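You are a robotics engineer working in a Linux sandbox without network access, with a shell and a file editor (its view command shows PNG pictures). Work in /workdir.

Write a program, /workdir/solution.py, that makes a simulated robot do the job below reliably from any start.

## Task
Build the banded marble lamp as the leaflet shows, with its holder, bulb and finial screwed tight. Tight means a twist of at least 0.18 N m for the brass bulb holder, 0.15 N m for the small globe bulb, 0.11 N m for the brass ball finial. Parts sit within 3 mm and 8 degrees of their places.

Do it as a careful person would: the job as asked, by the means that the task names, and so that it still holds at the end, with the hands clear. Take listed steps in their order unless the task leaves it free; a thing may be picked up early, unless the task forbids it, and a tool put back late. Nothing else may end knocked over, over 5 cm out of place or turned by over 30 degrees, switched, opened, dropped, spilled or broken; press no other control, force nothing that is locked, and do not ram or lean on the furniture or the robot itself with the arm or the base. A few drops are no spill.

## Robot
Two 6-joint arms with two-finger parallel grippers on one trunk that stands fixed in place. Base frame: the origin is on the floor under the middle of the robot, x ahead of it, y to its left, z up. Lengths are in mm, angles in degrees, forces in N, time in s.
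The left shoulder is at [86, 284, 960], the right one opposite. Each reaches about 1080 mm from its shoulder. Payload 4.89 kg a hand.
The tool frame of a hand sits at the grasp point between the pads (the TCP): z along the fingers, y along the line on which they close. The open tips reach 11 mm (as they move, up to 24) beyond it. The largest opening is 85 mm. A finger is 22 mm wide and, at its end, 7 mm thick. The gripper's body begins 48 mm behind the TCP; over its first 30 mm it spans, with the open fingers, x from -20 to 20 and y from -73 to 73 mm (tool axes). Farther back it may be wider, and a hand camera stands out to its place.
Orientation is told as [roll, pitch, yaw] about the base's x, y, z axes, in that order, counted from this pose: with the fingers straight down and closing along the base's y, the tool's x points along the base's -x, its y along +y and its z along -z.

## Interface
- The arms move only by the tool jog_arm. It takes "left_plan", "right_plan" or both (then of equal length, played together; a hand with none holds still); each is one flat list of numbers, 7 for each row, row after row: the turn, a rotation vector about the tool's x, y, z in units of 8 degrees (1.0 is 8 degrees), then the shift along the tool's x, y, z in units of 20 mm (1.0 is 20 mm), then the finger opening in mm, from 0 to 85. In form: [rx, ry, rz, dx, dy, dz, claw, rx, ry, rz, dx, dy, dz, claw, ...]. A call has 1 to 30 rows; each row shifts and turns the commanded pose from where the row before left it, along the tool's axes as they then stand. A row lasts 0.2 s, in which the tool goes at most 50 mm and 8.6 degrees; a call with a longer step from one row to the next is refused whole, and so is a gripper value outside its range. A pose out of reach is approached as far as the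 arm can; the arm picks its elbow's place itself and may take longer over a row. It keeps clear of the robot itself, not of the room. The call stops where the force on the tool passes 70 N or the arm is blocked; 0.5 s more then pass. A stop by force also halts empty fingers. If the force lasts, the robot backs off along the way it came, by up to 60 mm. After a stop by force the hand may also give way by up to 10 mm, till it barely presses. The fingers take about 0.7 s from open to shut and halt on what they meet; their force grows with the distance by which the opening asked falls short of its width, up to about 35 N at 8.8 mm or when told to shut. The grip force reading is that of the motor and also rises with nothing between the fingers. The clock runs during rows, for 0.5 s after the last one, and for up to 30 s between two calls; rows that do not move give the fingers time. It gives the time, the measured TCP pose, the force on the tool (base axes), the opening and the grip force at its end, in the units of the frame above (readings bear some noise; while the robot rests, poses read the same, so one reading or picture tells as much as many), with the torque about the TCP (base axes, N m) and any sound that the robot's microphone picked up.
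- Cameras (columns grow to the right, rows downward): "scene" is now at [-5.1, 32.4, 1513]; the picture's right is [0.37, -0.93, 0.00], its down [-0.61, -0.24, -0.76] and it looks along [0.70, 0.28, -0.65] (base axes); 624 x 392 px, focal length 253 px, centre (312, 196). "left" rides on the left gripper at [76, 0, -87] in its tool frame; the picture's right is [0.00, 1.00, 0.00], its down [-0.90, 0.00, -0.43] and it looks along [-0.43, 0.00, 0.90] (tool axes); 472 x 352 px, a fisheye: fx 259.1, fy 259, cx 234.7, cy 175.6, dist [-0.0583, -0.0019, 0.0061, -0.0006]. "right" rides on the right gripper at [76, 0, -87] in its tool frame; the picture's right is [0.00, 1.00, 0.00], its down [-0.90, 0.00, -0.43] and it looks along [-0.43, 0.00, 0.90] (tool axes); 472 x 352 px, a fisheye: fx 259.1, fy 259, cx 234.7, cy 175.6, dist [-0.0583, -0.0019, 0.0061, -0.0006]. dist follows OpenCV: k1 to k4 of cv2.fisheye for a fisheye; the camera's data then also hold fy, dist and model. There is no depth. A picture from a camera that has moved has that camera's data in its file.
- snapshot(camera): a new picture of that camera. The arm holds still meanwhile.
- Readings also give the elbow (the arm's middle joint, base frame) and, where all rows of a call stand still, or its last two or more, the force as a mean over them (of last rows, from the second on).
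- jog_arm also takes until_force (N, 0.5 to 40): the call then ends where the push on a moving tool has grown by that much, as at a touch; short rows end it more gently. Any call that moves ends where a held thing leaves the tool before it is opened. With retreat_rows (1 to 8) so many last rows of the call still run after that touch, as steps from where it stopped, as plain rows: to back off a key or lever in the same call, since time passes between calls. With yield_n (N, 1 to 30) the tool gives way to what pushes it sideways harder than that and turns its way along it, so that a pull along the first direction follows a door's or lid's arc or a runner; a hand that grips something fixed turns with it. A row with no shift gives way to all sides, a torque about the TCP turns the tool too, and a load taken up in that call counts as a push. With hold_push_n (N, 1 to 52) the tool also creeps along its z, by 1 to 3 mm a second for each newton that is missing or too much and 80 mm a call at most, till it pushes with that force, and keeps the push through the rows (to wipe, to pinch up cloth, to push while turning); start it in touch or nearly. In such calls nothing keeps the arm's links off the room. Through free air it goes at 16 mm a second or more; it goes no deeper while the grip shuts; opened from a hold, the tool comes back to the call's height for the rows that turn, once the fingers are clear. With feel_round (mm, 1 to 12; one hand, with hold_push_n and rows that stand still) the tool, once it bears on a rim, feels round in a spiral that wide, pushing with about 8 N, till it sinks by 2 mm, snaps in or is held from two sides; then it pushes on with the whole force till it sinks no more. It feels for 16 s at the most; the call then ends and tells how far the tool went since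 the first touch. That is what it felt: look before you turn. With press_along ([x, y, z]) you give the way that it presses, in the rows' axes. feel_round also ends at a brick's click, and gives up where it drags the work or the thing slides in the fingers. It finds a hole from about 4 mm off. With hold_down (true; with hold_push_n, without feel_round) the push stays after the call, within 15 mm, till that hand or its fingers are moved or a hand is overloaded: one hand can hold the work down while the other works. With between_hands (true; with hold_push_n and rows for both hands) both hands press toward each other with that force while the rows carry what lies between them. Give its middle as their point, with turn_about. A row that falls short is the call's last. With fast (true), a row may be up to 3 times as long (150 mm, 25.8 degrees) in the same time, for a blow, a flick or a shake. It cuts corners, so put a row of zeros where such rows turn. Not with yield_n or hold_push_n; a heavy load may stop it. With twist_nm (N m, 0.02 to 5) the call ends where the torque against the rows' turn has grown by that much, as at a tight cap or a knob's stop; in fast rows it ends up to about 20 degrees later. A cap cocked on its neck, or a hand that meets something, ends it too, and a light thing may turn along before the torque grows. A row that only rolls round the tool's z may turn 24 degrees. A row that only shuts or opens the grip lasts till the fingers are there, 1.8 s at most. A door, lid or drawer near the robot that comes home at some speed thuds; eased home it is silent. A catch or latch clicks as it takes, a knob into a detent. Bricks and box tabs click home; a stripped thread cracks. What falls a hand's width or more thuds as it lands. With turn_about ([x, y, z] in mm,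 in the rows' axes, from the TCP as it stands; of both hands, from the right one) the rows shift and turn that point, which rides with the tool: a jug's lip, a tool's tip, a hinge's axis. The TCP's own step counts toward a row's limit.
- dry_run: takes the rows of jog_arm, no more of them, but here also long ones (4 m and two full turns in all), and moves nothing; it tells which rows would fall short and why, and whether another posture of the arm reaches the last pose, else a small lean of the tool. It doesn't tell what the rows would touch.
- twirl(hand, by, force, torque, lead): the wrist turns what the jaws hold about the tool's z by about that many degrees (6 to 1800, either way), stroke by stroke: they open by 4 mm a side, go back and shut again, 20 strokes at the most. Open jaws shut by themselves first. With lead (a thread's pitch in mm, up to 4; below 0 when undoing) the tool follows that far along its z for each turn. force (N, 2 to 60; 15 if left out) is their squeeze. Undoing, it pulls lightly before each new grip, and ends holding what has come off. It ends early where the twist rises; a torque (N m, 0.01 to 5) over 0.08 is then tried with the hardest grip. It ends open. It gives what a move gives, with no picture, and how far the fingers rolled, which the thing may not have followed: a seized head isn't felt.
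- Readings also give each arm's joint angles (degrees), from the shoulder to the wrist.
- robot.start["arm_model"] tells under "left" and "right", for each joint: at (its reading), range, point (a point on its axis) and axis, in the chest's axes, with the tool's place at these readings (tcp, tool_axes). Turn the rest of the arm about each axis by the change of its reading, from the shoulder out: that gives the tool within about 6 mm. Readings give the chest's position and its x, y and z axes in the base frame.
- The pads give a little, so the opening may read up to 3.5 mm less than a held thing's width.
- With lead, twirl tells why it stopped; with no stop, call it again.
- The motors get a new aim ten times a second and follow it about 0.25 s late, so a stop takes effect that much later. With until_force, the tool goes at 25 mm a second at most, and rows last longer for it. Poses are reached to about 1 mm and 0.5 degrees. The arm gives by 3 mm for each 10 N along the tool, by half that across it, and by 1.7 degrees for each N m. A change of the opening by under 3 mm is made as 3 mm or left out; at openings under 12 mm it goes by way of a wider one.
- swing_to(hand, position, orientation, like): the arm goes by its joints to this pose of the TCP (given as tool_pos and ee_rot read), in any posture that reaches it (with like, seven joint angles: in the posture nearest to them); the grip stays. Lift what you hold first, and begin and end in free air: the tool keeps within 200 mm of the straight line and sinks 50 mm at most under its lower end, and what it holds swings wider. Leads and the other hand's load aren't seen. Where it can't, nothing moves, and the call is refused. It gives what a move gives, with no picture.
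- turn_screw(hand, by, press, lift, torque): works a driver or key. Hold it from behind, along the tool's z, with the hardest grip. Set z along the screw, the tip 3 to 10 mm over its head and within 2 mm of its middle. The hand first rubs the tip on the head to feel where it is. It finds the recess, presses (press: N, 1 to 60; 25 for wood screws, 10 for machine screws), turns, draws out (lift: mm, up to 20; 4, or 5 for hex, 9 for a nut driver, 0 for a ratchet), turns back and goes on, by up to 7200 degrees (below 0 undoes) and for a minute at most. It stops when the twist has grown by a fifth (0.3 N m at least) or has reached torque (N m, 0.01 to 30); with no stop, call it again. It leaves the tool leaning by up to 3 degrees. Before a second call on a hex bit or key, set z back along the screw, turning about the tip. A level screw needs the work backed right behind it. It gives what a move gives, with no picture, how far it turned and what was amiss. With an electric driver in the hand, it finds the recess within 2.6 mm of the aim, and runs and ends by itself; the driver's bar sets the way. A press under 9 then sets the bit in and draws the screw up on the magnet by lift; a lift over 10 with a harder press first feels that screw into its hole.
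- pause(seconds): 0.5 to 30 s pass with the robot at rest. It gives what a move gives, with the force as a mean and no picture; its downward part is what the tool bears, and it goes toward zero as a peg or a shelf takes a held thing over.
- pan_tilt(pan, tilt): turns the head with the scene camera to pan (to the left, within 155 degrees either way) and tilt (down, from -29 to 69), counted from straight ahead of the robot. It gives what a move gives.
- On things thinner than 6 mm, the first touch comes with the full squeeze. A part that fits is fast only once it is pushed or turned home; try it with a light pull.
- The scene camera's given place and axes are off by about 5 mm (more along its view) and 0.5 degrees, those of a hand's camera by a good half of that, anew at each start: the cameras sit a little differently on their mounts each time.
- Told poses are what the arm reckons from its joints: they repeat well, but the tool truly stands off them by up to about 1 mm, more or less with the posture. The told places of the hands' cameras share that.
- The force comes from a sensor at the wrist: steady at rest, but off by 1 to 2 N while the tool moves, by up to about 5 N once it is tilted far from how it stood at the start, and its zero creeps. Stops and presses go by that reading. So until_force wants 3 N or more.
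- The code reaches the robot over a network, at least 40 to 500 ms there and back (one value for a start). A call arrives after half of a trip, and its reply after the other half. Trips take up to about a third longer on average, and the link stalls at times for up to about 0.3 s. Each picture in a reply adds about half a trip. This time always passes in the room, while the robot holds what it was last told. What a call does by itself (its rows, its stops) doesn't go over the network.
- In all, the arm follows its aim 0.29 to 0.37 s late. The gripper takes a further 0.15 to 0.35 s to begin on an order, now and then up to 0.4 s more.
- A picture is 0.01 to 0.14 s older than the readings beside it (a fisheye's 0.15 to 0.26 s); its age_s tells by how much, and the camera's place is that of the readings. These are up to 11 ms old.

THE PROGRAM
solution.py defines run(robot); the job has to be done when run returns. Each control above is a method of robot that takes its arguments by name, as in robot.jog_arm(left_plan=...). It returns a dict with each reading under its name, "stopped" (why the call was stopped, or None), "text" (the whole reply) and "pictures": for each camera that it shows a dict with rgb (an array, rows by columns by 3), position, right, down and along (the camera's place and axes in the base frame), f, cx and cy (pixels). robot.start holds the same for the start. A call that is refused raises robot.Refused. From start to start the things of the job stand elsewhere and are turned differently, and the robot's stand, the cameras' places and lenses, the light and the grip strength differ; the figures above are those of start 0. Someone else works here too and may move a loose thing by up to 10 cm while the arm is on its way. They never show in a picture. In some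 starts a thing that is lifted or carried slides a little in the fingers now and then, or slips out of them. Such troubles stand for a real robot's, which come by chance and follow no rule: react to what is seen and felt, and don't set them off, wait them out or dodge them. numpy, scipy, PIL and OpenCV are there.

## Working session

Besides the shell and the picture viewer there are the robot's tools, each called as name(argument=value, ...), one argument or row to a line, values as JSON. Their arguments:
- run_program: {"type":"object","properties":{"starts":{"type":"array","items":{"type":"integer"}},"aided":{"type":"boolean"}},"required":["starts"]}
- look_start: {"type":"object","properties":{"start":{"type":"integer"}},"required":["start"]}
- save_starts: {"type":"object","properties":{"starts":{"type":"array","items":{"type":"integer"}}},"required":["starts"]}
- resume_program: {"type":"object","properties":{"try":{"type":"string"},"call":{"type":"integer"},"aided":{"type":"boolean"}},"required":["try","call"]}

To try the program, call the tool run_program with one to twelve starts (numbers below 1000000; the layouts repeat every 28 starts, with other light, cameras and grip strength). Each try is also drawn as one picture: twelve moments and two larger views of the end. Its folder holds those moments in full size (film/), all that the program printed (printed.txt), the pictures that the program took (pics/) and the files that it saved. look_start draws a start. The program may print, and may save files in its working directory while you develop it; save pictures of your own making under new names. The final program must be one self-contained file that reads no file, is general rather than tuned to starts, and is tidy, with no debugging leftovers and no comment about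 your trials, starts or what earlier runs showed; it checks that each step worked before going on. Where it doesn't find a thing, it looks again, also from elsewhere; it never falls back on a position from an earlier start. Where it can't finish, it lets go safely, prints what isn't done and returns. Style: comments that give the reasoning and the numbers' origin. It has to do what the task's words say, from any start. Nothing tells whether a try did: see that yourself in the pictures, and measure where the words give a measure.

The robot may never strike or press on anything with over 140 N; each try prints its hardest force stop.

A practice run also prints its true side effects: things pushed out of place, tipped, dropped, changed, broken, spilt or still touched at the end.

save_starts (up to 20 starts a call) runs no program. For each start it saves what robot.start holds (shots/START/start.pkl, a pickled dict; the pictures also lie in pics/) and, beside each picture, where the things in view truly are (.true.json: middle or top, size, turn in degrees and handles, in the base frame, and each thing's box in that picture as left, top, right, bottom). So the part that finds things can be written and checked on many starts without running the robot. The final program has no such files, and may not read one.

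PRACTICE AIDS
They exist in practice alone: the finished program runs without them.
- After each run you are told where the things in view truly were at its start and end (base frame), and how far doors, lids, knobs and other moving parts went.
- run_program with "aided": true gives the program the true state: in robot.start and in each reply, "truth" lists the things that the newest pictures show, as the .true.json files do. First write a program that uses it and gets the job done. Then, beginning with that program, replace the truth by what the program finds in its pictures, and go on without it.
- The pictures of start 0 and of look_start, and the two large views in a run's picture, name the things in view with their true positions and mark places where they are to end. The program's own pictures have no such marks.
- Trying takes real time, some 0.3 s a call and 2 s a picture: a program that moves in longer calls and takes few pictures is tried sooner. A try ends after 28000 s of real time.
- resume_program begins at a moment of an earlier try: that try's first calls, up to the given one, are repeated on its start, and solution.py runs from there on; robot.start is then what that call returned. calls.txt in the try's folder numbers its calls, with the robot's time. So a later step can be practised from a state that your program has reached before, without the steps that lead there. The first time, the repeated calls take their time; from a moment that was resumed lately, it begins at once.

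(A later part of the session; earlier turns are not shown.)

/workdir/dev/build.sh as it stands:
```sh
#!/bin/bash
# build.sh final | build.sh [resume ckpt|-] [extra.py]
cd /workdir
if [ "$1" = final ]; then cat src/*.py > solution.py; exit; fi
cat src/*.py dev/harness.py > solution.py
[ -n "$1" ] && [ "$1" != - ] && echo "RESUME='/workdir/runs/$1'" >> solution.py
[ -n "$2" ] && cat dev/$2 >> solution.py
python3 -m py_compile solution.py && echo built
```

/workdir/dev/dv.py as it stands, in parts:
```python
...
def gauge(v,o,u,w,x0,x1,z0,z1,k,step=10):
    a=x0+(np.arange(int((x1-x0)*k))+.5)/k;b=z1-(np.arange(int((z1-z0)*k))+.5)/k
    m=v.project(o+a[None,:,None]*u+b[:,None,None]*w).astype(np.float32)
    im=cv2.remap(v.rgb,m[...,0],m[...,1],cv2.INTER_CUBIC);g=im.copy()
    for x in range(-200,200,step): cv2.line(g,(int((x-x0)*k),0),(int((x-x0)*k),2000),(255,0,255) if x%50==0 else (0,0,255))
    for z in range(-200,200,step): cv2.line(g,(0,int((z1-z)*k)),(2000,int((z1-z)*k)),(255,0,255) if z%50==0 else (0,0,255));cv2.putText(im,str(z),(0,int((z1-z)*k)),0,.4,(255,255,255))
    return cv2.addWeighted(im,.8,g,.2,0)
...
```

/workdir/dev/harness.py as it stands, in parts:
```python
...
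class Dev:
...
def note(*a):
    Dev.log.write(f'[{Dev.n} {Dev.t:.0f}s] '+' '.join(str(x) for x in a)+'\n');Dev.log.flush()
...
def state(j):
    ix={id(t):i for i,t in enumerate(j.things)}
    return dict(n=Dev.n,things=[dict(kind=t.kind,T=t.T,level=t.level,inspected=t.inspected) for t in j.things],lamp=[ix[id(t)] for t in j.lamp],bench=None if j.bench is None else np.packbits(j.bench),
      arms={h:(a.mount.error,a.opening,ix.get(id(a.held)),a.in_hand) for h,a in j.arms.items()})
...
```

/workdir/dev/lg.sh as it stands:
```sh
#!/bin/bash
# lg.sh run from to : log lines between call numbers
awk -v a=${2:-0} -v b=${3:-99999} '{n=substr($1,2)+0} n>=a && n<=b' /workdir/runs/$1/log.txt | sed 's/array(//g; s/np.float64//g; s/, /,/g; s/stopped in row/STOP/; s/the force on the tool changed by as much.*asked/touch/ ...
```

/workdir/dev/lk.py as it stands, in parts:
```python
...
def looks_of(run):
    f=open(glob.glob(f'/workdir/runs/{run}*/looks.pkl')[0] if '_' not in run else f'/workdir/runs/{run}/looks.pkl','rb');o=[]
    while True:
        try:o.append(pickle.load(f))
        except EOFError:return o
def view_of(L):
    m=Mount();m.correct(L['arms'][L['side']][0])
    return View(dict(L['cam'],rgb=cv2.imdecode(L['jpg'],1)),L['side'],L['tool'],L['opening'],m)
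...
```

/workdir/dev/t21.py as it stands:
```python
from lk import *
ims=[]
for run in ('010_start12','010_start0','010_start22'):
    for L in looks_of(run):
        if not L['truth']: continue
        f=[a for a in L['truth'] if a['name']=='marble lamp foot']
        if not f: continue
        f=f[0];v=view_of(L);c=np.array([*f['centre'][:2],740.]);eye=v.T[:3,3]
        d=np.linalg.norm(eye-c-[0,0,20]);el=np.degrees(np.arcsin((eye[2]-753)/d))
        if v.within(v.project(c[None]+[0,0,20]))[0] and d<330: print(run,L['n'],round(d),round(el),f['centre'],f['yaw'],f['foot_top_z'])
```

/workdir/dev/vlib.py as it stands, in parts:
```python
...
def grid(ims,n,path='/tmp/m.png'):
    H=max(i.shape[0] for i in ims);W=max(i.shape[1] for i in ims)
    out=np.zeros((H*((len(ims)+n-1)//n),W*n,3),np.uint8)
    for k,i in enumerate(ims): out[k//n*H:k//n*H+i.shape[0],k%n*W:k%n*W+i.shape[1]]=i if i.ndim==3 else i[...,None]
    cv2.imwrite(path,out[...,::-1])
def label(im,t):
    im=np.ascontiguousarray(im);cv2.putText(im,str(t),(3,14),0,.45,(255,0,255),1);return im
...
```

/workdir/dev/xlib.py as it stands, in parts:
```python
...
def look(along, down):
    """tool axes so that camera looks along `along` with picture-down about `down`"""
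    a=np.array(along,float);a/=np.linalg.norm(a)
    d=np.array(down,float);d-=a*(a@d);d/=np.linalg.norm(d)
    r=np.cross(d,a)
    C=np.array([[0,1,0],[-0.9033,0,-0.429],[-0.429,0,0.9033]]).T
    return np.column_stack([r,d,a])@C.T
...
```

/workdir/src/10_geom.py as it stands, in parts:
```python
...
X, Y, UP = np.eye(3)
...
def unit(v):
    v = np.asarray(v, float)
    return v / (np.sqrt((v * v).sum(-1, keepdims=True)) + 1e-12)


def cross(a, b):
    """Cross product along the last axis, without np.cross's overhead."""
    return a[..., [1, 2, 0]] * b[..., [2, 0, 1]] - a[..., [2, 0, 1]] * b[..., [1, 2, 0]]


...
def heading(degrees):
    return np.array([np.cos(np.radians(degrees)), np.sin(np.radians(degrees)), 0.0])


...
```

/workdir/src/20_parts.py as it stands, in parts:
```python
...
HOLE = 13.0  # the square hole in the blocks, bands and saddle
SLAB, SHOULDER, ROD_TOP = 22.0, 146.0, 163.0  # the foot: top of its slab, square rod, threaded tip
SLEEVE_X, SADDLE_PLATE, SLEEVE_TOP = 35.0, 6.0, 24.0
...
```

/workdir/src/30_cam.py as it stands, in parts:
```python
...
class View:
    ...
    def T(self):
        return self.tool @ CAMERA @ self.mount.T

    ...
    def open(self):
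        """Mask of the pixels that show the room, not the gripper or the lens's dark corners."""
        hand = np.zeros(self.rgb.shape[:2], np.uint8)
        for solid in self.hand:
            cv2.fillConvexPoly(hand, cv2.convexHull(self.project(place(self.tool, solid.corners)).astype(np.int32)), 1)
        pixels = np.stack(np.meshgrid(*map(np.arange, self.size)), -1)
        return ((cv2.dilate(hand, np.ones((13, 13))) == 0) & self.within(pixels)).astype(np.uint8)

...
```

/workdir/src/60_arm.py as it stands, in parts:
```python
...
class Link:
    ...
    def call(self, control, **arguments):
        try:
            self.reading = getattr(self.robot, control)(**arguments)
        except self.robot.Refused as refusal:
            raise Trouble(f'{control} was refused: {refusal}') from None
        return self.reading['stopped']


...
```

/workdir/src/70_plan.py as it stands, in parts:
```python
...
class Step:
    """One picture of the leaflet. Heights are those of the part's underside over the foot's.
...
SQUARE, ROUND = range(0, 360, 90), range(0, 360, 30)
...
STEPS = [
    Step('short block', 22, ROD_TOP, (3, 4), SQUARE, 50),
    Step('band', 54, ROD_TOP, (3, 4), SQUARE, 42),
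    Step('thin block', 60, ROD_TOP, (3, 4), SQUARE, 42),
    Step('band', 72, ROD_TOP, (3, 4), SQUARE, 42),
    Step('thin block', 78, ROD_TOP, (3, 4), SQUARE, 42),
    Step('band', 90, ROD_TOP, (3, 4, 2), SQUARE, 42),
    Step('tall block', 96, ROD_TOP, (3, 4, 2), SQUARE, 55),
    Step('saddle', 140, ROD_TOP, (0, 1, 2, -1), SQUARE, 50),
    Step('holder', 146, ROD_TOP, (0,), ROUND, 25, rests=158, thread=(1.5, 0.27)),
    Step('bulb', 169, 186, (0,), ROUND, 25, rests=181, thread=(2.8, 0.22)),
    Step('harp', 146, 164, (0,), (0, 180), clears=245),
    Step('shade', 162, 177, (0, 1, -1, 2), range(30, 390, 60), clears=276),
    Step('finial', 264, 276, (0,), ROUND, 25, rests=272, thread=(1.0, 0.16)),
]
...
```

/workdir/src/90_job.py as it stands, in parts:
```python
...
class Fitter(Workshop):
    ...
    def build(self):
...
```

```bash
cd /workdir/dev; sed -i 's/el=np.degrees(np.arcsin((eye\[2\]-753)\/d))/el=np.degrees(np.arcsin((eye[2]-760)\/d))/' t21.py; python3 t21.py; ./lg.sh 010_start12 30 70 200
```

```text
010_start12 32 290 90 [957.0, 39.0, 821.0] -175.0 [740.0, 903.0]
010_start12 39 291 90 [717.0, 49.0, 876.0] 180.0 [794.0, 958.0]
010_start12 44 292 90 [717.0, 48.0, 821.0] -180.0 [740.0, 903.0]
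010_start12 48 246 50 [717.0, 48.0, 821.0] -180.0 [740.0, 903.0]
010_start12 55 323 76 [717.0, 48.0, 821.0] -180.0 [740.0, 903.0]
010_start0 53 245 46 [953.0, 3.0, 821.0] -90.0 [740.0, 903.0]
010_start0 74 289 89 [953.0, 3.0, 821.0] -90.0 [740.0, 903.0]
010_start0 81 289 89 [706.0, 59.0, 877.0] -90.0 [795.0, 958.0]
010_start0 86 288 89 [705.0, 60.0, 821.0] -90.0 [740.0, 903.0]
010_start0 97 319 76 [705.0, 60.0, 821.0] -90.0 [740.0, 903.0]
010_start22 50 281 79 [877.0, 135.0, 821.0] 6.0 [740.0, 903.0]
010_start22 57 280 79 [743.0, 12.0, 876.0] 1.0 [795.0, 958.0]
010_start22 62 280 79 [742.0, 12.0, 821.0] 0.0 [740.0, 903.0]
010_start22 65 252 46 [742.0, 12.0, 821.0] 0.0 [740.0, 903.0]
010_start22 75 317 75 [742.0, 12.0, 821.0] 0.0 [740.0, 903.0]
[30 100s]     jog_a l 30  [798.5,192.3,987.2] [18.0,18.9,-114.8] F [-0.7,0.4,0.0] T [-0.08,-0.1,-0.06] w 26.4  
[31 102s]     jog_a l 11  [948.5,39.2,930.1] [-0.1,38.7,-175.0] F [-1.1,0.7,-0.5] T [-0.08,-0.2,-0.09] w 26.4  
[32 102s]     look
[32 102s]   confirm foot 1 moved [0.4 0.2 0. ] [ 0.  -0.   0.1] sup 0.88 err [0.8 0.6 0.6] tilt 0/0 yaw -0.2 
[33 104s]     jog_a l 3  [948.3,39.2,904.3] [-0.1,38.7,-175.5] F [-1.1,1.0,-0.1] T [-0.11,-0.18,-0.09] w 26.4  
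[34 106s]     jog_a l 6 {'until_force': 5.0} [948.9,38.9,875.8] [-0.1,38.7,-175.0] F [-0.8,0.8,-0.5] T [-0.09,-0.17,-0.08] w 26.4  
[35 108s]     jog_a l 3  [948.8,38.5,875.9] [-0.1,38.7,-175.0] F [-0.8,0.5,-0.4] T [-0.13,-0.02,-0.08] w 12.0  
[36 109s]     jog_a l 5 {'until_force': 25} [949.1,38.8,897.1] [-0.1,38.5,-175.0] F [-1.0,0.3,-9.6] T [-0.04,-0.16,-0.06] w 12.0  
[37 111s]     jog_a l 4  [949.2,38.6,929.9] [-0.1,38.5,-175.0] F [-0.8,0.4,-9.5] T [-0.06,-0.1,-0.07] w 12.0  
[37 111s] PUT [718.  48. 740.] [0. 0. 1.]
[38 114s]     jog_a l 14  [709.3,48.7,930.8] [0.1,38.5,179.8] F [-1.1,0.4,-9.3] T [-0.03,-0.13,-0.05] w 12.0  
[39 114s]     look
[39 114s]   held moved [ 0.1 -0.   2.1] [-0.1  0.3 -0.1] sup 0.82 0.88 err [ 1.1 -0.4  2.6] tilt 0/0 yaw -0.3
[40 116s]     jog_a l 5  [709.2,48.2,886.4] [0.0,38.9,-179.7] F [-1.4,0.8,-9.4] T [-0.09,-0.17,-0.09] w 12.0  
[41 118s]     jog_a l 7 {'until_force': 5.0} [709.1,48.1,876.1] [0.0,39.1,-179.7] F [0.8,0.8,-6.7] T [-0.08,-0.27,-0.06] w 12.0 STOP 6 (left hand): touch
[42 120s]     jog_a l 3  [709.5,48.2,875.9] [0.0,39.0,179.8] F [-1.3,0.6,-0.5] T [-0.09,-0.23,-0.07] w 25.6  
[43 122s]     jog_a l 6  [708.7,48.0,931.2] [0.0,39.0,179.8] F [-1.2,0.8,-0.8] T [-0.1,-0.25,-0.12] w 25.6  
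[44 122s]     look
[44 122s]   confirm foot 1 moved [ 0.6 -0.1  0. ] [ 0.  -0.   0.6] sup 0.83 err [ 1.6 -0.1  0.5] tilt 0/0 yaw 0.6 
[44 122s] CKPT 1 short block cpu 23
[44 122s] PICK short block left lean 4 w 50.0 [847.6 109.9 756. ]
[45 129s]     jog_a l 30  [770.4,78.9,966.5] [7.3,-21.5,-70.8] F [-0.8,-0.1,-0.2] T [-0.04,-0.14,0.02] w 64.8  
[46 136s]     jog_a l 30  [837.2,113.6,966.3] [-22.5,41.0,56.2] F [-0.8,-0.3,-0.8] T [-0.07,-0.1,0.07] w 64.8  
[47 140s]     jog_a l 15  [848.2,119.3,828.4] [-0.1,51.3,87.9] F [-0.7,-0.3,-0.9] T [-0.09,-0.1,0.06] w 64.8  
[48 140s]     look
[48 140s]   confirm short block 1 moved [ 0.6 -0.5  0. ] [-0.  -0.  -0.1] sup 0.77 err [ 0.2 -0.5 -0. ] tilt 0/0 yaw -0.3 
[49 141s]     jog_a l 3  [848.2,118.5,800.7] [-0.1,51.3,87.9] F [-0.6,-0.4,-0.8] T [-0.05,-0.09,0.06] w 64.8  
[50 143s]     jog_a l 6 {'until_force': 5.0} [848.6,119.1,773.3] [0.7,51.4,88.0] F [-0.9,-0.3,-0.7] T [-0.07,-0.11,0.09] w 64.8  
[51 145s]     jog_a l 3  [848.6,119.2,773.3] [0.6,51.7,88.0] F [-1.2,-0.2,-0.9] T [-0.09,-0.12,0.08] w 49.6  
[52 147s]     jog_a l 5 {'until_force': 25} [849.0,119.0,794.9] [0.6,51.6,88.0] F [-0.9,-0.1,-3.4] T [-0.16,-0.1,0.08] w 49.6  
[53 148s]     jog_a l 4  [848.7,118.5,828.0] [0.6,51.7,88.0] F [-0.9,-0.3,-2.9] T [-0.09,-0.11,0.07] w 49.6  
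[53 148s] MATE short block
[54 152s]     jog_a l 17  [717.9,107.4,954.2] [-0.6,51.5,90.1] F [-0.8,-0.6,-2.6] T [-0.02,-0.13,0.09] w 49.6  
[55 152s]     look
[55 152s]   held moved [-0.1  0.2  0.1] [0.5 0.  0.1] sup 0.71 0.73 err [-0.  -0.1 -0. ] tilt 1/1 yaw -0.4
[55 152s]   confirm foot 1 moved [-0.6 -2.5  0. ] [-0.   0.  -0.3] sup 0.75 err [ 1.  -2.6  0.5] tilt 0/0 yaw 0.2 
[56 154s]     jog_a l 5  [718.0,55.3,953.6] [0.3,51.9,90.1] F [-1.0,-0.3,-2.8] T [-0.09,-0.12,0.09] w 49.6  
[57 156s]     jog_a l 2  [717.9,55.2,944.0] [0.3,51.8,90.7] F [-0.9,-0.6,-2.9] T [-0.06,-0.12,0.1] w 49.6  
[58 157s]     jog_a l 2  [718.4,55.0,940.5] [-0.5,51.7,89.5] F [-0.9,-0.1,-2.4] T [-0.06,-0.12,0.11] w 49.6  
[59 158s]     jog_a l 30 {'until_force': 5.0} [718.2,54.5,936.1] [-0.5,51.7,89.5] F [-0.6,-0.4,-0.4] T [-0.08,-0.1,0.1] w 49.6 STOP 3 (left hand): touch
[60 162s]     jog_a l 3 {'hold_push_n': 8.0,'feel_round': 3,'press_along': [-0.78,0.01,0.62]} [719.1,55.8,923.0] [0.9,51.8,90.5] F [-1.1,0.4,-0.9] T [-0.06,-0.08,0.09] w 49.6 STOP 3 (left hand): it sa
[61 164s]     jog_a l 27 {'until_force': 5.0} [718.8,56.0,922.7] [1.0,51.7,90.6] F [-2.0,0.5,-0.9] T [-0.04,-0.08,0.08] w 49.6 STOP 2 (left hand): touch
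[62 173s]     jog_a l 3 {'hold_push_n': 8.0,'feel_round': 3,'press_along': [-0.78,-0.01,0.62]} [717.9,57.3,842.9] [-0.3,52.5,90.0] F [-0.8,0.9,-3.0] T [-0.04,-0.09,0.07] w 49.6  {'the left tool went s
[63 175s]     jog_a l 11 {'until_force': 5.0} [717.6,57.1,824.4] [-1.0,52.4,89.4] F [-1.0,-0.1,-2.9] T [-0.11,-0.11,0.08] w 49.6 STOP 6 (left hand): touch
[64 196s]     jog_a l 3 {'hold_push_n': 8.0,'feel_round': 3,'press_along': [-0.79,0.01,0.61]} [715.2,59.4,800.0] [-0.4,53.2,92.9] F [-4.0,-0.7,6.0] T [-0.13,-0.12,-0.07] w 49.3  {'the left tool went s
[65 197s]     jog_a l 3 {'until_force': 5.0} [715.2,59.5,800.0] [-0.4,53.3,92.9] F [-0.7,-0.9,-0.7] T [-0.11,-0.13,0.13] w 49.3 STOP 2 (left hand): touch
[66 202s]     jog_a l 3 {'hold_push_n': 8.0,'feel_round': 3,'press_along': [-0.8,0.0,0.6]} [712.6,60.1,800.2] [-0.5,53.1,92.5] F [-0.7,-0.5,-1.8] T [-0.11,-0.08,0.06] w 49.3 STOP 3 (left hand): it san
[66 202s] TROUBLE the short block does not go on
[66 202s] CKPT 1  cpu 24
[66 202s] Traceback (most recent call last):
```

```bash
cd /workdir/dev; cat > t22.py <<'E'
from lk import *
ims=[]
for run,n in (('010_start12',48),('010_start0',53),('010_start22',65)):
    L=[L for L in looks_of(run) if L['n']==n][0]
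    f=[a for a in L['truth'] if a['name']=='marble lamp foot'][0];v=view_of(L);c=np.array([*f['centre'][:2],740.]);eye=v.T[:3,3]
    n_=max([heading(f['yaw']+90*k) for k in range(4)],key=lambda d:d@(eye-c));u=cross(UP,n_)
    ims.append(label(gauge(v,c+55*n_,u,UP,-70,70,-10,60,4),f'{run} face'))
    d=unit((eye-c)*[1,1,0])
    ims.append(label(gauge(v,c+6*n_,u,UP,-70,70,0,70,4),f'{run} rod'))
grid(ims,2)
E
python3 t22.py
```

```text
(no output)
```

View /tmp/m.png

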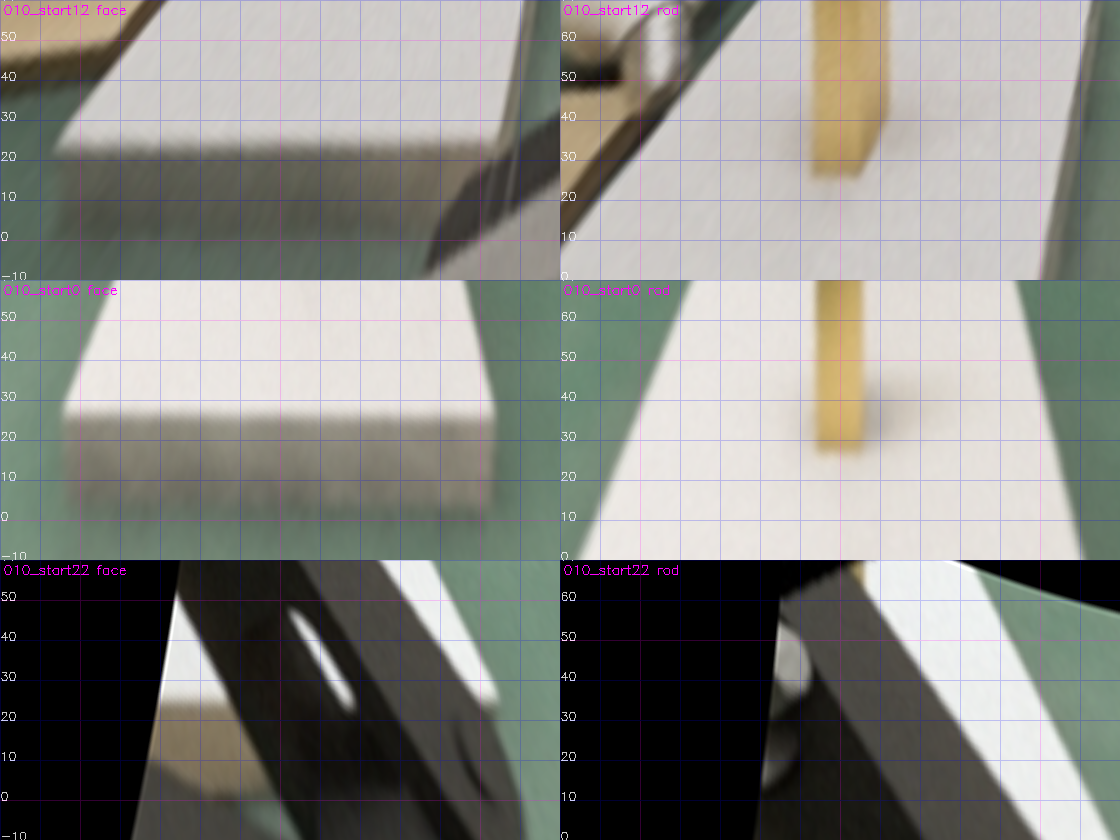

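```bash
cd /workdir; python3 - <<'E'
import re
p='src/20_parts.py';s=open(p).read()
s=s.replace("SLAB, SHOULDER, ROD_TOP = 22.0, 146.0, 163.0","SLAB, SHOULDER, ROD_TOP = 26.0, 148.0, 163.0");open(p,'w').write(s)
p='src/70_plan.py';s=open(p).read()
for a,b in [("'short block', 22,","'short block', 26,"),("'band', 54,","'band', 58,"),("'thin block', 60,","'thin block', 64,"),("'band', 72,","'band', 76,"),("'thin block', 78,","'thin block', 82,"),("'band', 90,","'band', 94,"),("'tall block', 96,","'tall block', 100,"),("'saddle', 140,","'saddle', 144,"),
("Step('holder', 146, ROD_TOP, (0,), ROUND, 25, rests=158,","Step('holder', 150, ROD_TOP, (0,), ROUND, 25, rests=160,"),
("Step('bulb', 169, 186, (0,), ROUND, 25, rests=181,","Step('bulb', 173, 190, (0,), ROUND, 25, rests=185,"),
("Step('harp', 146, 164, (0,), (0, 180), clears=245)","Step('harp', 150, 168, (0,), (0, 180), clears=249)"),
("Step('shade', 162, 177, (0, 1, -1, 2), range(30, 390, 60), clears=276)","Step('shade', 166, 181, (0, 1, -1, 2), range(30, 390, 60), clears=280)"),
("Step('finial', 264, 276, (0,), ROUND, 25, rests=272,","Step('finial', 268, 280, (0,), ROUND, 25, rests=276,")]:
    assert a in s,a
    s=s.replace(a,b)
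open(p,'w').write(s)
E
cat > dev/x_stack.py <<'E'
def MAIN(j):
    global STEPS
    old=Fitter.advance
    def adv(s,step):
        if step.kind=='holder': pickle.dump(state(s),open(f'ck{Dev.n}.pkl','wb'));note('CKPT stop');raise SystemExit
        old(s,step)
    Fitter.advance=adv
    j.build()
E
dev/build.sh - x_stack.py
```

```text
built
```

run_program(
  starts=[0,12,22,3],
  aided=true,
)

```text
start 0: the program ran to its end; ended at 610 s after 226 calls; force stops 0; side effects: none; picture: runs/011_start0/film.png
truly, at the start (base frame, mm): marble lamp foot middle [953.0, 3.0, 821.0], turned -90.0 degrees; short marble block middle [904.0, 267.0, 756.0], turned -154.0 degrees; brass band middle [657.0, 520.0, 761.0], turned -91.0 degrees; thin marble block middle [823.0, 638.0, 746.0], turned -10.0 degrees; brass band middle [656.0, 445.0, 761.0], turned -91.0 degrees; thin marble block middle [742.0, 193.0, 746.0], turned 26.0 degrees; brass band middle [655.0, 370.0, 761.0], turned -91.0 degrees; tall marble block middle [912.0, 435.0, 762.0], turned 153.0 degrees; harp saddle middle [770.0, 358.0, 752.0], turned 90.0 degrees; brass lamp harp middle [680.0, -182.0, 817.0], turned -85.0 degrees; small lampshade middle [853.0, -196.0, 794.0], turned 110.0 degrees; brass bulb holder middle [671.0, 26.0, 755.0], turned 39.0 degrees; small globe bulb middle [799.0, -14.0, 759.0], turned -83.0 degrees; brass ball finial middle [839.0, 190.0, 752.0], turned 123.0 degrees; oak parts stand middle [675.0, -137.0, 755.0], turned -85.0 degrees; oak peg board middle [655.0, 395.0, 751.0], turned -91.0 degrees
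truly, at the end (base frame, mm): marble lamp foot middle [709.0, 60.0, 821.0], turned -89.0 degrees; short marble block middle [709.0, 60.0, 782.0], turned -179.0 degrees; brass band middle [709.0, 60.0, 837.0], turned 92.0 degrees; thin marble block middle [709.0, 61.0, 810.0], turned -179.0 degrees; brass band middle [709.0, 60.0, 801.0], turned 1.0 degrees; thin marble block middle [709.0, 60.0, 828.0], turned -179.0 degrees; brass band middle [709.0, 61.0, 819.0], turned 91.0 degrees; tall marble block middle [709.0, 60.0, 862.0], turned 91.0 degrees; harp saddle middle [709.0, 60.0, 896.0], turned 1.0 degrees; brass lamp harp middle [680.0, -182.0, 817.0], turned -84.0 degrees; small lampshade middle [853.0, -196.0, 794.0], turned 110.0 degrees; brass bulb holder middle [718.0, -350.0, 760.0], turned 150.0 degrees; small globe bulb middle [667.0, -79.0, 788.0], turned 159.0 degrees; brass ball finial middle [839.0, 190.0, 752.0], turned 123.0 degrees; oak parts stand middle [674.0, -138.0, 755.0], turned -84.0 degrees; oak peg board middle [655.0, 395.0, 751.0], turned -91.0 degrees
mp(state(s),open(f'ck{Dev.n}.pkl','wb'));note('CKPT stop');raise SystemExit
                                                                                                ^^^^^^^^^^^^^^^^
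SystemExit

lamp 9 610s cpu 35

start 12: the program ran to its end; ended at 708 s after 287 calls; force stops 0; side effects: none; picture: runs/011_start12/film.png
truly, at the start (base frame, mm): marble lamp foot middle [957.0, 39.0, 821.0], turned -175.0 degrees; short marble block middle [848.0, 110.0, 756.0], turned -92.0 degrees; brass band middle [714.0, 497.0, 761.0], turned -93.0 degrees; thin marble block middle [901.0, 336.0, 746.0], turned 4.0 degrees; brass band middle [710.0, 423.0, 761.0], turned -93.0 degrees; thin marble block middle [846.0, 466.0, 746.0], turned -95.0 degrees; brass band middle [706.0, 348.0, 761.0], turned -93.0 degrees; tall marble block middle [1002.0, 303.0, 762.0], turned 88.0 degrees; harp saddle middle [893.0, 218.0, 752.0], turned 1.0 degrees; brass lamp harp middle [737.0, -166.0, 817.0], turned -85.0 degrees; small lampshade middle [917.0, -205.0, 794.0], turned -99.0 degrees; brass bulb holder middle [864.0, -55.0, 755.0], turned 167.0 degrees; small globe bulb middle [677.0, -46.0, 761.0], turned 133.0 degrees; brass ball finial middle [789.0, 201.0, 752.0], turned -141.0 degrees; oak peg board middle [707.0, 373.0, 751.0], turned -93.0 degrees; oak parts stand middle [732.0, -122.0, 755.0], turned -85.0 degrees
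truly, at the end (base frame, mm): marble lamp foot middle [737.0, 73.0, 821.0], turned -90.0 degrees; short marble block middle [737.0, 73.0, 782.0], turned -90.0 degrees; brass band middle [738.0, 73.0, 819.0], turned 90.0 degrees; thin marble block middle [737.0, 73.0, 828.0], turned -1.0 degrees; brass band middle [738.0, 73.0, 837.0], turned 90.0 degrees; thin marble block middle [738.0, 73.0, 810.0], turned 90.0 degrees; brass band middle [738.0, 72.0, 801.0], turned 90.0 degrees; tall marble block middle [737.0, 73.0, 862.0], turned 90.0 degrees; harp saddle middle [738.0, 72.0, 896.0], turned -90.0 degrees; brass lamp harp middle [737.0, -166.0, 817.0], turned -85.0 degrees; small lampshade middle [917.0, -205.0, 794.0], turned -99.0 degrees; brass bulb holder middle [769.0, -330.0, 760.0], turned 153.0 degrees; small globe bulb middle [677.0, -46.0, 761.0], turned 133.0 degrees; brass ball finial middle [710.0, -279.0, 760.0], turned 153.0 degrees; oak parts stand middle [732.0, -122.0, 755.0], turned -85.0 degrees; oak peg board middle [707.0, 373.0, 751.0], turned -93.0 degrees
the foot is not seen where it was; looking again
mp(state(s),open(f'ck{Dev.n}.pkl','wb'));note('CKPT stop');raise SystemExit
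                                                                                                ^^^^^^^^^^^^^^^^
SystemExit

lamp 9 708s cpu 42

start 22: the program ran to its end; ended at 598 s after 240 calls; force stops 0; side effects: none; picture: runs/011_start22/film.png
truly, at the start (base frame, mm): marble lamp foot middle [877.0, 135.0, 821.0], turned 6.0 degrees; short marble block middle [927.0, 6.0, 756.0], turned -122.0 degrees; brass band middle [668.0, 540.0, 761.0], turned -88.0 degrees; thin marble block middle [762.0, 502.0, 746.0], turned -135.0 degrees; brass band middle [671.0, 465.0, 761.0], turned -88.0 degrees; thin marble block middle [946.0, 532.0, 746.0], turned 43.0 degrees; brass band middle [674.0, 390.0, 761.0], turned -88.0 degrees; tall marble block middle [716.0, 665.0, 762.0], turned -49.0 degrees; harp saddle middle [820.0, 394.0, 752.0], turned -33.0 degrees; brass lamp harp middle [660.0, -256.0, 817.0], turned -99.0 degrees; small lampshade middle [924.0, -243.0, 794.0], turned 150.0 degrees; brass bulb holder middle [843.0, 260.0, 755.0], turned 152.0 degrees; small globe bulb middle [648.0, 139.0, 759.0], turned 148.0 degrees; brass ball finial middle [751.0, 250.0, 752.0], turned 62.0 degrees; oak peg board middle [673.0, 415.0, 751.0], turned -88.0 degrees; oak parts stand middle [666.0, -211.0, 755.0], turned -99.0 degrees
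truly, at the end (base frame, mm): marble lamp foot middle [730.0, 12.0, 821.0], turned 0.0 degrees; short marble block middle [730.0, 12.0, 782.0], turned -90.0 degrees; brass band middle [730.0, 12.0, 819.0], turned 90.0 degrees; thin marble block middle [730.0, 12.0, 828.0], turned 0.0 degrees; brass band middle [730.0, 11.0, 801.0], turned 1.0 degrees; thin marble block middle [730.0, 12.0, 810.0], turned 0.0 degrees; brass band middle [730.0, 12.0, 837.0], turned 90.0 degrees; tall marble block middle [730.0, 12.0, 862.0], turned 90.0 degrees; harp saddle middle [730.0, 12.0, 896.0], turned -90.0 degrees; brass lamp harp middle [659.0, -255.0, 817.0], turned -99.0 degrees; small lampshade middle [924.0, -243.0, 794.0], turned 150.0 degrees; brass bulb holder middle [843.0, 260.0, 755.0], turned 152.0 degrees; small globe bulb middle [674.0, -151.0, 788.0], turned 135.0 degrees; brass ball finial middle [751.0, 250.0, 752.0], turned 62.0 degrees; oak parts stand middle [665.0, -210.0, 755.0], turned -99.0 degrees
the left arm was stopped: stopped in row 13 (left hand): the held thing left the tool; the commanded pose is now the measured one; looking again
mp(state(s),open(f'ck{Dev.n}.pkl','wb'));note('CKPT stop');raise SystemExit
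                                                                                                ^^^^^^^^^^^^^^^^
SystemExit

lamp 9 598s cpu 42

start 3: the program ran to its end; ended at 648 s after 248 calls; force stops 0; side effects: none; picture: runs/011_start3/film.png
truly, at the start (base frame, mm): marble lamp foot middle [859.0, 161.0, 821.0], turned -88.0 degrees; short marble block middle [952.0, 434.0, 756.0], turned -80.0 degrees; brass band middle [713.0, 594.0, 761.0], turned -86.0 degrees; thin marble block middle [820.0, 423.0, 746.0], turned -95.0 degrees; brass band middle [719.0, 519.0, 761.0], turned -86.0 degrees; thin marble block middle [831.0, 567.0, 746.0], turned 108.0 degrees; brass band middle [724.0, 444.0, 761.0], turned -86.0 degrees; tall marble block middle [911.0, 312.0, 762.0], turned 131.0 degrees; harp saddle middle [829.0, 428.0, 764.0], turned -33.0 degrees; brass lamp harp middle [740.0, -286.0, 817.0], turned -92.0 degrees; small lampshade middle [884.0, -19.0, 794.0], turned -58.0 degrees; brass bulb holder middle [718.0, 132.0, 755.0], turned 110.0 degrees; small globe bulb middle [703.0, -127.0, 759.0], turned -84.0 degrees; brass ball finial middle [875.0, -159.0, 752.0], turned 70.0 degrees; oak parts stand middle [740.0, -241.0, 755.0], turned -92.0 degrees; oak peg board middle [722.0, 469.0, 751.0], turned -86.0 degrees
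truly, at the end (base frame, mm): marble lamp foot middle [730.0, -25.0, 821.0], turned -90.0 degrees; short marble block middle [730.0, -24.0, 782.0], turned -90.0 degrees; brass band middle [730.0, -24.0, 801.0], turned 89.0 degrees; thin marble block middle [820.0, 423.0, 746.0], turned -95.0 degrees; brass band middle [730.0, -25.0, 819.0], turned -1.0 degrees; thin marble block middle [730.0, -24.0, 810.0], turned -90.0 degrees; brass band middle [724.0, 444.0, 761.0], turned -86.0 degrees; tall marble block middle [911.0, 312.0, 762.0], turned 131.0 degrees; harp saddle middle [829.0, 428.0, 764.0], turned -33.0 degrees; brass lamp harp middle [739.0, -286.0, 817.0], turned -91.0 degrees; small lampshade middle [884.0, -19.0, 794.0], turned -58.0 degrees; brass bulb holder middle [718.0, 132.0, 755.0], turned 110.0 degrees; small globe bulb middle [738.0, -181.0, 788.0], turned -172.0 degrees; brass ball finial middle [875.0, -159.0, 752.0], turned 70.0 degrees; oak peg board middle [722.0, 469.0, 751.0], turned -86.0 degrees
no grip on the thin block is free; looking again
no grip on the thin block is free; looking again
no grip on the thin block is free; looking again
no grip on the thin block is free; looking again
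lamp 5 648s cpu 38
```

```bash
cd /workdir/dev; grep -n "TROUBLE\|CKPT\|reached" ../runs/011_start22/log.txt | cut -c1-150 | head -50; grep -n "TROUBLE\|CKPT" ../runs/011_start12/log.txt | cut -c1-150;  grep -c feel_round ../runs/011_*/log.txt; grep "feel_round" ../runs/011_*/log.txt | cut -c1-60
```

```text
30:[28 70s] CKPT 0  cpu 25
52:[44 131s]   reached 12.733439304908757
57:[47 135s] CKPT 0  cpu 27
78:[62 170s] CKPT 1 short block cpu 30
98:[76 210s]   reached 25.997705240158325
103:[79 214s] CKPT 2 band cpu 31
125:[95 261s]   reached 54.70788491952692
130:[98 265s] CKPT 3 thin block cpu 32
149:[111 296s]   reached 63.516480007443874
154:[114 300s] CKPT 4 band cpu 32
175:[129 336s]   reached 74.72376139770097
180:[132 340s] CKPT 5 thin block cpu 33
202:[148 381s]   reached 83.28175099800546
207:[151 385s] CKPT 6 band cpu 34
228:[166 426s]   reached 92.4474074451324
233:[169 430s] CKPT 7 tall block cpu 34
252:[182 462s]   reached 100.25398720794988
257:[185 466s] CKPT 8 saddle cpu 35
269:[193 484s] TROUBLE the left arm was stopped: stopped in row 13 (left hand): the held thing left the tool; the commanded pose is now the measured o
270:[193 484s] CKPT 8  cpu 35
302:[223 557s] CKPT 8 saddle cpu 41
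322:[237 593s]   reached 142.94557871181667
327:[240 598s] CKPT stop
339:    if step.kind=='holder': pickle.dump(state(s),open(f'ck{Dev.n}.pkl','wb'));note('CKPT stop');raise SystemExit
30:[28 66s] CKPT 0  cpu 24
59:[50 146s] CKPT 0  cpu 27
81:[66 180s] CKPT 0  cpu 28
100:[80 209s] TROUBLE the foot is not seen where it was
102:[80 209s] CKPT 0  cpu 30
132:[108 275s] CKPT 0  cpu 34
153:[123 308s] CKPT 1 short block cpu 36
181:[143 371s] CKPT 2 band cpu 37
207:[161 417s] CKPT 3 thin block cpu 37
233:[179 464s] CKPT 4 band cpu 38
261:[199 514s] CKPT 5 thin block cpu 38
287:[217 550s] CKPT 6 band cpu 39
313:[235 595s] CKPT 7 tall block cpu 40
333:[249 625s] CKPT 7 tall block cpu 40
360:[268 670s] CKPT 8 saddle cpu 41
387:[287 708s] CKPT stop
399:    if step.kind=='holder': pickle.dump(state(s),open(f'ck{Dev.n}.pkl','wb'));note('CKPT stop');raise SystemExit
../runs/011_start0/log.txt:2
../runs/011_start12/log.txt:5
../runs/011_start22/log.txt:3
../runs/011_start3/log.txt:2
../runs/011_start0/log.txt:[65 204s]     jog_a r 3 {'hold_pu
../runs/011_start0/log.txt:[153 447s]     jog_a l 3 {'hold_p
../runs/011_start12/log.txt:[139 366s]     jog_a r 3 {'hold_
../runs/011_start12/log.txt:[195 509s]     jog_a l 3 {'hold_
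../runs/011_start12/log.txt:[213 546s]     jog_a l 3 {'hold_
../runs/011_start12/log.txt:[264 665s]     jog_a l 3 {'hold_
../runs/011_start12/log.txt:[283 703s]     jog_a l 3 {'hold_
../runs/011_start22/log.txt:[43 130s]     jog_a l 3 {'hold_p
../runs/011_start22/log.txt:[94 259s]     jog_a l 3 {'hold_p
../runs/011_start22/log.txt:[147 380s]     jog_a l 3 {'hold_
../runs/011_start3/log.txt:[42 126s]     jog_a r 3 {'hold_pu
../runs/011_start3/log.txt:[125 326s]     jog_a l 3 {'hold_p
```

View /workdir/runs/011_start22/film.png

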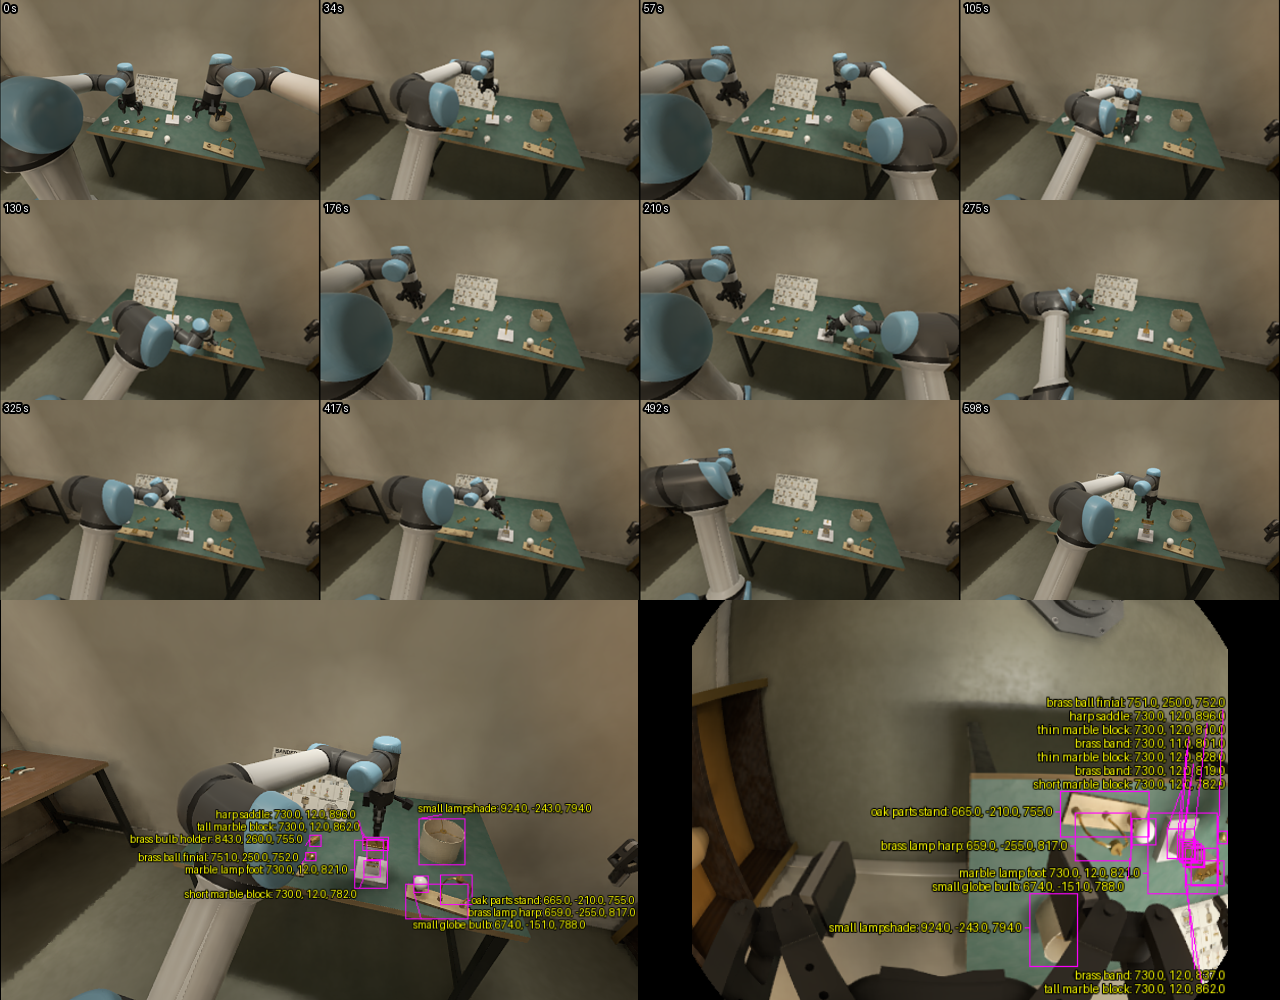

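```bash
cd /workdir/dev; ./lg.sh 011_start22 185 196 220; ./lg.sh 011_start22 222 240 220; echo; ./lg.sh 011_start12 66 81 220
```

```text
[185 466s]     look
[185 466s]   confirm foot 8 moved [-0.1  0.3 -0. ] [-0.   0.  -0.2] sup 0.71 err [ 0.1 -0.   0.5] tilt 0/0 yaw 0.2 err [ 0.1 -0.1 -0. ] tilt 0/0 yaw 0.2
[185 466s] CKPT 8 saddle cpu 35
[185 466s] PICK saddle left lean 0 w 32 [820.2 393.6 752. ]
[186 472s]     jog_a l 18  [820.8,393.3,820.1] [0.0,0.1,147.5] F [0.3,-0.1,0.0] T [0.0,0.04,0.01] w 46.0  
[187 472s]     look
[187 472s]   confirm saddle 1 moved [ 0.4  0.2 -0. ] [ 0.  -0.   0.1] sup 0.76 err [ 0.6 -0.3  0. ] tilt 0/0 yaw 0.6 
[188 473s]     jog_a l 3  [820.7,393.0,792.9] [0.0,0.1,147.5] F [0.6,0.0,0.5] T [-0.01,0.09,0.0] w 46.0  
[189 476s]     jog_a l 6 {'until_force': 5.0} [820.5,393.8,765.2] [0.0,0.1,147.5] F [0.5,0.0,0.5] T [-0.01,0.08,0.01] w 46.0  
[190 477s]     jog_a l 3  [820.3,394.5,764.9] [0.3,-0.1,147.5] F [0.2,0.5,0.2] T [-0.03,0.02,0.0] w 31.9  
[191 479s]     jog_a l 5 {'until_force': 25} [820.1,394.4,786.4] [0.3,-0.2,147.5] F [0.5,-0.3,-1.0] T [0.02,0.06,0.0] w 31.9  
[192 481s]     jog_a l 4  [820.1,394.5,819.8] [0.3,-0.2,147.5] F [0.6,0.3,-1.1] T [-0.04,0.08,-0.01] w 31.9  
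[192 481s] MATE saddle
[193 484s]     jog_a l 18  [745.6,117.8,924.6] [-0.3,-0.6,100.0] F [0.3,0.2,0.2] T [-0.03,0.05,0.0] w 0.0 STOP 13 (left hand): the held thing left the tool; the commanded  {'heard': 'thud'}
[193 484s] TROUBLE the left arm was stopped: STOP 13 (left hand): the held thing left the tool; the commanded pose is now the measured one
[193 484s] CKPT 8  cpu 35
[194 486s]     jog_a l 3  [745.2,117.9,924.7] [-0.2,-0.5,99.9] F [0.4,0.3,0.0] T [-0.05,0.05,0.0] w 20.1  
[195 492s]     jog_a l 25  [699.3,659.0,1041.2] [0.0,-0.2,0.0] F [0.4,-0.2,0.6] T [0.03,0.03,-0.01] w 20.1  
[196 494s]     jog_a l 3  [699.3,658.9,1041.2] [0.0,-0.2,0.0] F [0.1,0.0,0.2] T [-0.01,-0.01,-0.01] w 85.1  
[222 557s]     jog_a r 17  [790.1,-280.0,1039.8] [-0.1,0.0,79.9] F [0.1,1.0,-0.4] T [-0.16,0.03,0.0] w 85.1  
[223 557s]     look
[223 557s] SURVEY missing [] [('foot',(0.77)),('short block',(0.76)),('band',(0.62)),('thin block',(0.76)),('band',(0.61)),('thin block',(0.76)),('band',(0.58)),('tall block',(0.77)),('leaflet',(0.77)),('peg board',(0.8)
[223 557s] CKPT 8 saddle cpu 41
[223 557s] PICK saddle left lean 0 w 32 [742.4 148.9 752. ]
[224 567s]     jog_a r 18  [500.0,-500.2,1099.8] [0.3,0.0,-0.1] F [0.0,0.9,-0.5] T [-0.13,0.01,0.01] w 85.1  
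[225 573s]     jog_a l 23  [743.0,148.6,819.9] [-0.1,-0.1,92.9] F [0.5,0.5,0.6] T [-0.05,0.07,-0.01] w 46.4  
[226 573s]     look
[226 573s]   confirm saddle 1 moved [-0.2  0.  -0. ] [-0.  -0.  -0.1] sup 0.75 err [ 0.2 -0.1 -0. ] tilt 0/0 yaw -0.0 
[227 575s]     jog_a l 3  [742.1,148.9,792.2] [-0.1,-0.1,92.9] F [0.6,0.1,0.7] T [-0.01,0.09,0.01] w 46.4  
[228 577s]     jog_a l 6 {'until_force': 5.0} [741.9,149.1,765.3] [0.2,0.5,93.3] F [0.7,0.2,0.7] T [-0.03,0.1,0.01] w 46.4  
[229 579s]     jog_a l 3  [741.9,149.1,765.3] [0.2,0.5,93.3] F [0.4,0.4,0.9] T [-0.05,0.07,0.0] w 31.9  
[230 581s]     jog_a l 5 {'until_force': 25} [741.6,148.7,787.1] [0.2,0.5,93.3] F [0.6,0.5,-0.8] T [-0.1,0.07,0.0] w 31.9  
[231 582s]     jog_a l 4  [741.9,149.1,820.5] [0.2,0.5,93.3] F [0.5,0.2,-0.5] T [-0.02,0.07,0.0] w 31.9  
[231 582s] MATE saddle
[232 586s]     jog_a l 15  [729.9,61.1,945.6] [0.2,-0.1,90.4] F [0.7,0.3,-0.7] T [-0.05,0.1,0.01] w 31.9  
[233 586s]     look
[233 586s]   held moved [ 0.1  0.5 -1.2] [ 1.2 -0.  -0.1] sup 0.78 0.8 err [-0.1  0.4 -1. ] tilt 1/1 yaw 0.3
[233 586s]   confirm foot 8 moved [ 0.2  0.3 -0. ] [-0.  0.  0.] sup 0.69 err [0.3 0.3 0.5] tilt 0/0 yaw 0.2 err [ 0.3  0.3 -0. ] tilt 0/0 yaw 0.2
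[234 589s]     jog_a l 5  [730.3,12.2,948.0] [-0.1,1.3,90.0] F [0.4,0.1,-0.9] T [-0.01,0.06,0.01] w 31.9  
[235 590s]     jog_a l 2  [730.2,12.4,937.2] [0.0,0.8,90.5] F [0.6,0.2,-0.5] T [-0.04,0.09,0.01] w 31.9  
[236 591s]     jog_a l 2  [730.3,12.5,934.0] [-0.1,1.3,90.5] F [0.6,0.5,-0.9] T [-0.06,0.08,-0.01] w 31.9  
[237 593s]     jog_a l 6 {'until_force': 5.0} [730.1,12.4,909.5] [-0.1,1.3,90.5] F [0.0,0.2,1.1] T [-0.01,0.03,0.01] w 31.9 STOP 6 (left hand): touch
[237 593s]   reached 142.94557871181667
[238 596s]     jog_a l 3  [730.1,12.5,909.6] [-0.1,1.3,90.5] F [0.5,0.3,0.4] T [-0.05,0.06,0.0] w 45.6  
[239 598s]     jog_a l 6  [729.9,13.5,964.3] [-0.1,1.3,90.5] F [0.3,0.3,0.3] T [-0.03,0.04,0.0] w 45.6  
[240 598s]     look
[240 598s]   confirm foot 9 moved [-0.1 -0.  -0. ] [-0.   0.  -0.1] sup 0.77 err [0.2 0.3 0.5] tilt 0/0 yaw 0.1 err [ 0.2  0.3 -0. ] tilt 0/0 yaw 0.1
[240 598s] CKPT stop
[240 598s] Traceback (most recent call last):

[66 180s]     look
[66 180s]   confirm finial 1 moved [ 1.   0.6 -0. ] [-0.   0.  -6.3] sup 0.59 err [ 1.  -0.4 -0.1] tilt 0/0 yaw -6.4 
[66 180s] CKPT 0  cpu 28
[66 180s] PICK foot left lean 3 w 12 [956.2  39.2 821.5]
[67 187s]     jog_a l 24  [947.5,39.0,929.6] [0.3,38.5,-175.1] F [-1.2,0.5,-0.2] T [-0.06,-0.22,-0.07] w 26.4  
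[68 187s]     look
[68 187s]   confirm foot 1 moved [ 0.7  0.2 -0. ] [-0.  0.  0.] sup 0.87 err [-0.1  0.4  0.5] tilt 0/0 yaw -0.2 
[69 189s]     jog_a l 3  [947.3,38.6,903.4] [-0.3,38.5,-175.5] F [-1.1,0.6,0.0] T [-0.08,-0.18,-0.07] w 26.4  
[70 191s]     jog_a l 6 {'until_force': 5.0} [948.4,38.9,877.1] [0.3,38.5,-174.6] F [-1.3,0.6,-0.3] T [-0.06,-0.21,-0.07] w 26.4  
[71 193s]     jog_a l 3  [948.4,38.5,877.3] [0.2,38.5,-174.8] F [0.5,-1.1,-0.2] T [0.03,-0.65,-0.32] w 12.0  
[72 194s]     jog_a l 5 {'until_force': 25} [948.8,39.0,897.9] [0.3,38.3,-174.6] F [-1.2,0.8,-9.4] T [-0.1,-0.16,-0.12] w 12.0  
[73 196s]     jog_a l 4  [948.0,39.2,930.7] [0.2,38.6,-174.7] F [-1.0,0.8,-9.5] T [-0.1,-0.14,-0.08] w 12.0  
[73 196s] PUT [742.  72. 740.] [0. 0. 1.]
[74 201s]     jog_a l 22  [742.8,63.2,933.2] [0.1,38.7,-89.9] F [0.5,1.1,-8.9] T [-0.19,0.04,0.02] w 12.0  
[75 201s]     look
[75 201s]   held moved [-0.1  0.2 -1.3] [-0.   0.1 -0.1] sup 0.85 0.9 err [-0.2  0.  -0.8] tilt 0/0 yaw -0.0
[76 203s]     jog_a l 4  [742.0,63.7,890.5] [0.0,38.7,-90.0] F [0.3,0.7,-8.9] T [-0.14,0.04,0.01] w 12.0  
[77 205s]     jog_a l 7 {'until_force': 5.0} [741.8,62.9,877.2] [0.1,38.6,-89.9] F [-0.3,1.7,-6.3] T [-0.13,0.02,0.03] w 12.0 STOP 7 (left hand): touch
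[78 207s]     jog_a l 3  [741.8,63.1,877.2] [0.1,38.5,-89.9] F [0.5,0.7,-0.2] T [-0.05,0.07,0.02] w 25.6  
[79 209s]     jog_a l 6  [741.4,63.8,932.3] [0.1,38.5,-89.9] F [0.4,0.7,-0.4] T [-0.03,0.04,0.02] w 25.6  
[80 209s]     look
[80 209s] TROUBLE the foot is not seen where it was
[80 209s]   confirm foot 1 moved [0. 0. 0.] [0. 0. 0.] sup 0.03 err [-10.  -28.    0.5] tilt 0/0 yaw 0.0 
[80 209s] CKPT 0  cpu 30
[81 215s]     jog_a l 25  [700.3,660.4,1038.5] [-0.2,0.1,0.1] F [-0.2,-0.2,0.3] T [0.01,-0.05,-0.01] w 25.6  
```

```bash
cd /workdir
cat > dev/x_h.py <<'E'
def MAIN(j):
    def screw(s,arm,step):
        pitch,torque=step.thread
        for k in range(8):
            st=s.link.call('twirl',hand=arm.side,by=360,force=15,torque=torque,lead=pitch)
            note(s.link.reading['text'][:600].replace('\n',' | '))
            arm.look()
            if st: break
        raise SystemExit
    Fitter.screw=screw
    j.build()
E
dev/build.sh 011_start0/ck226.pkl x_h.py
```

```text
built
```

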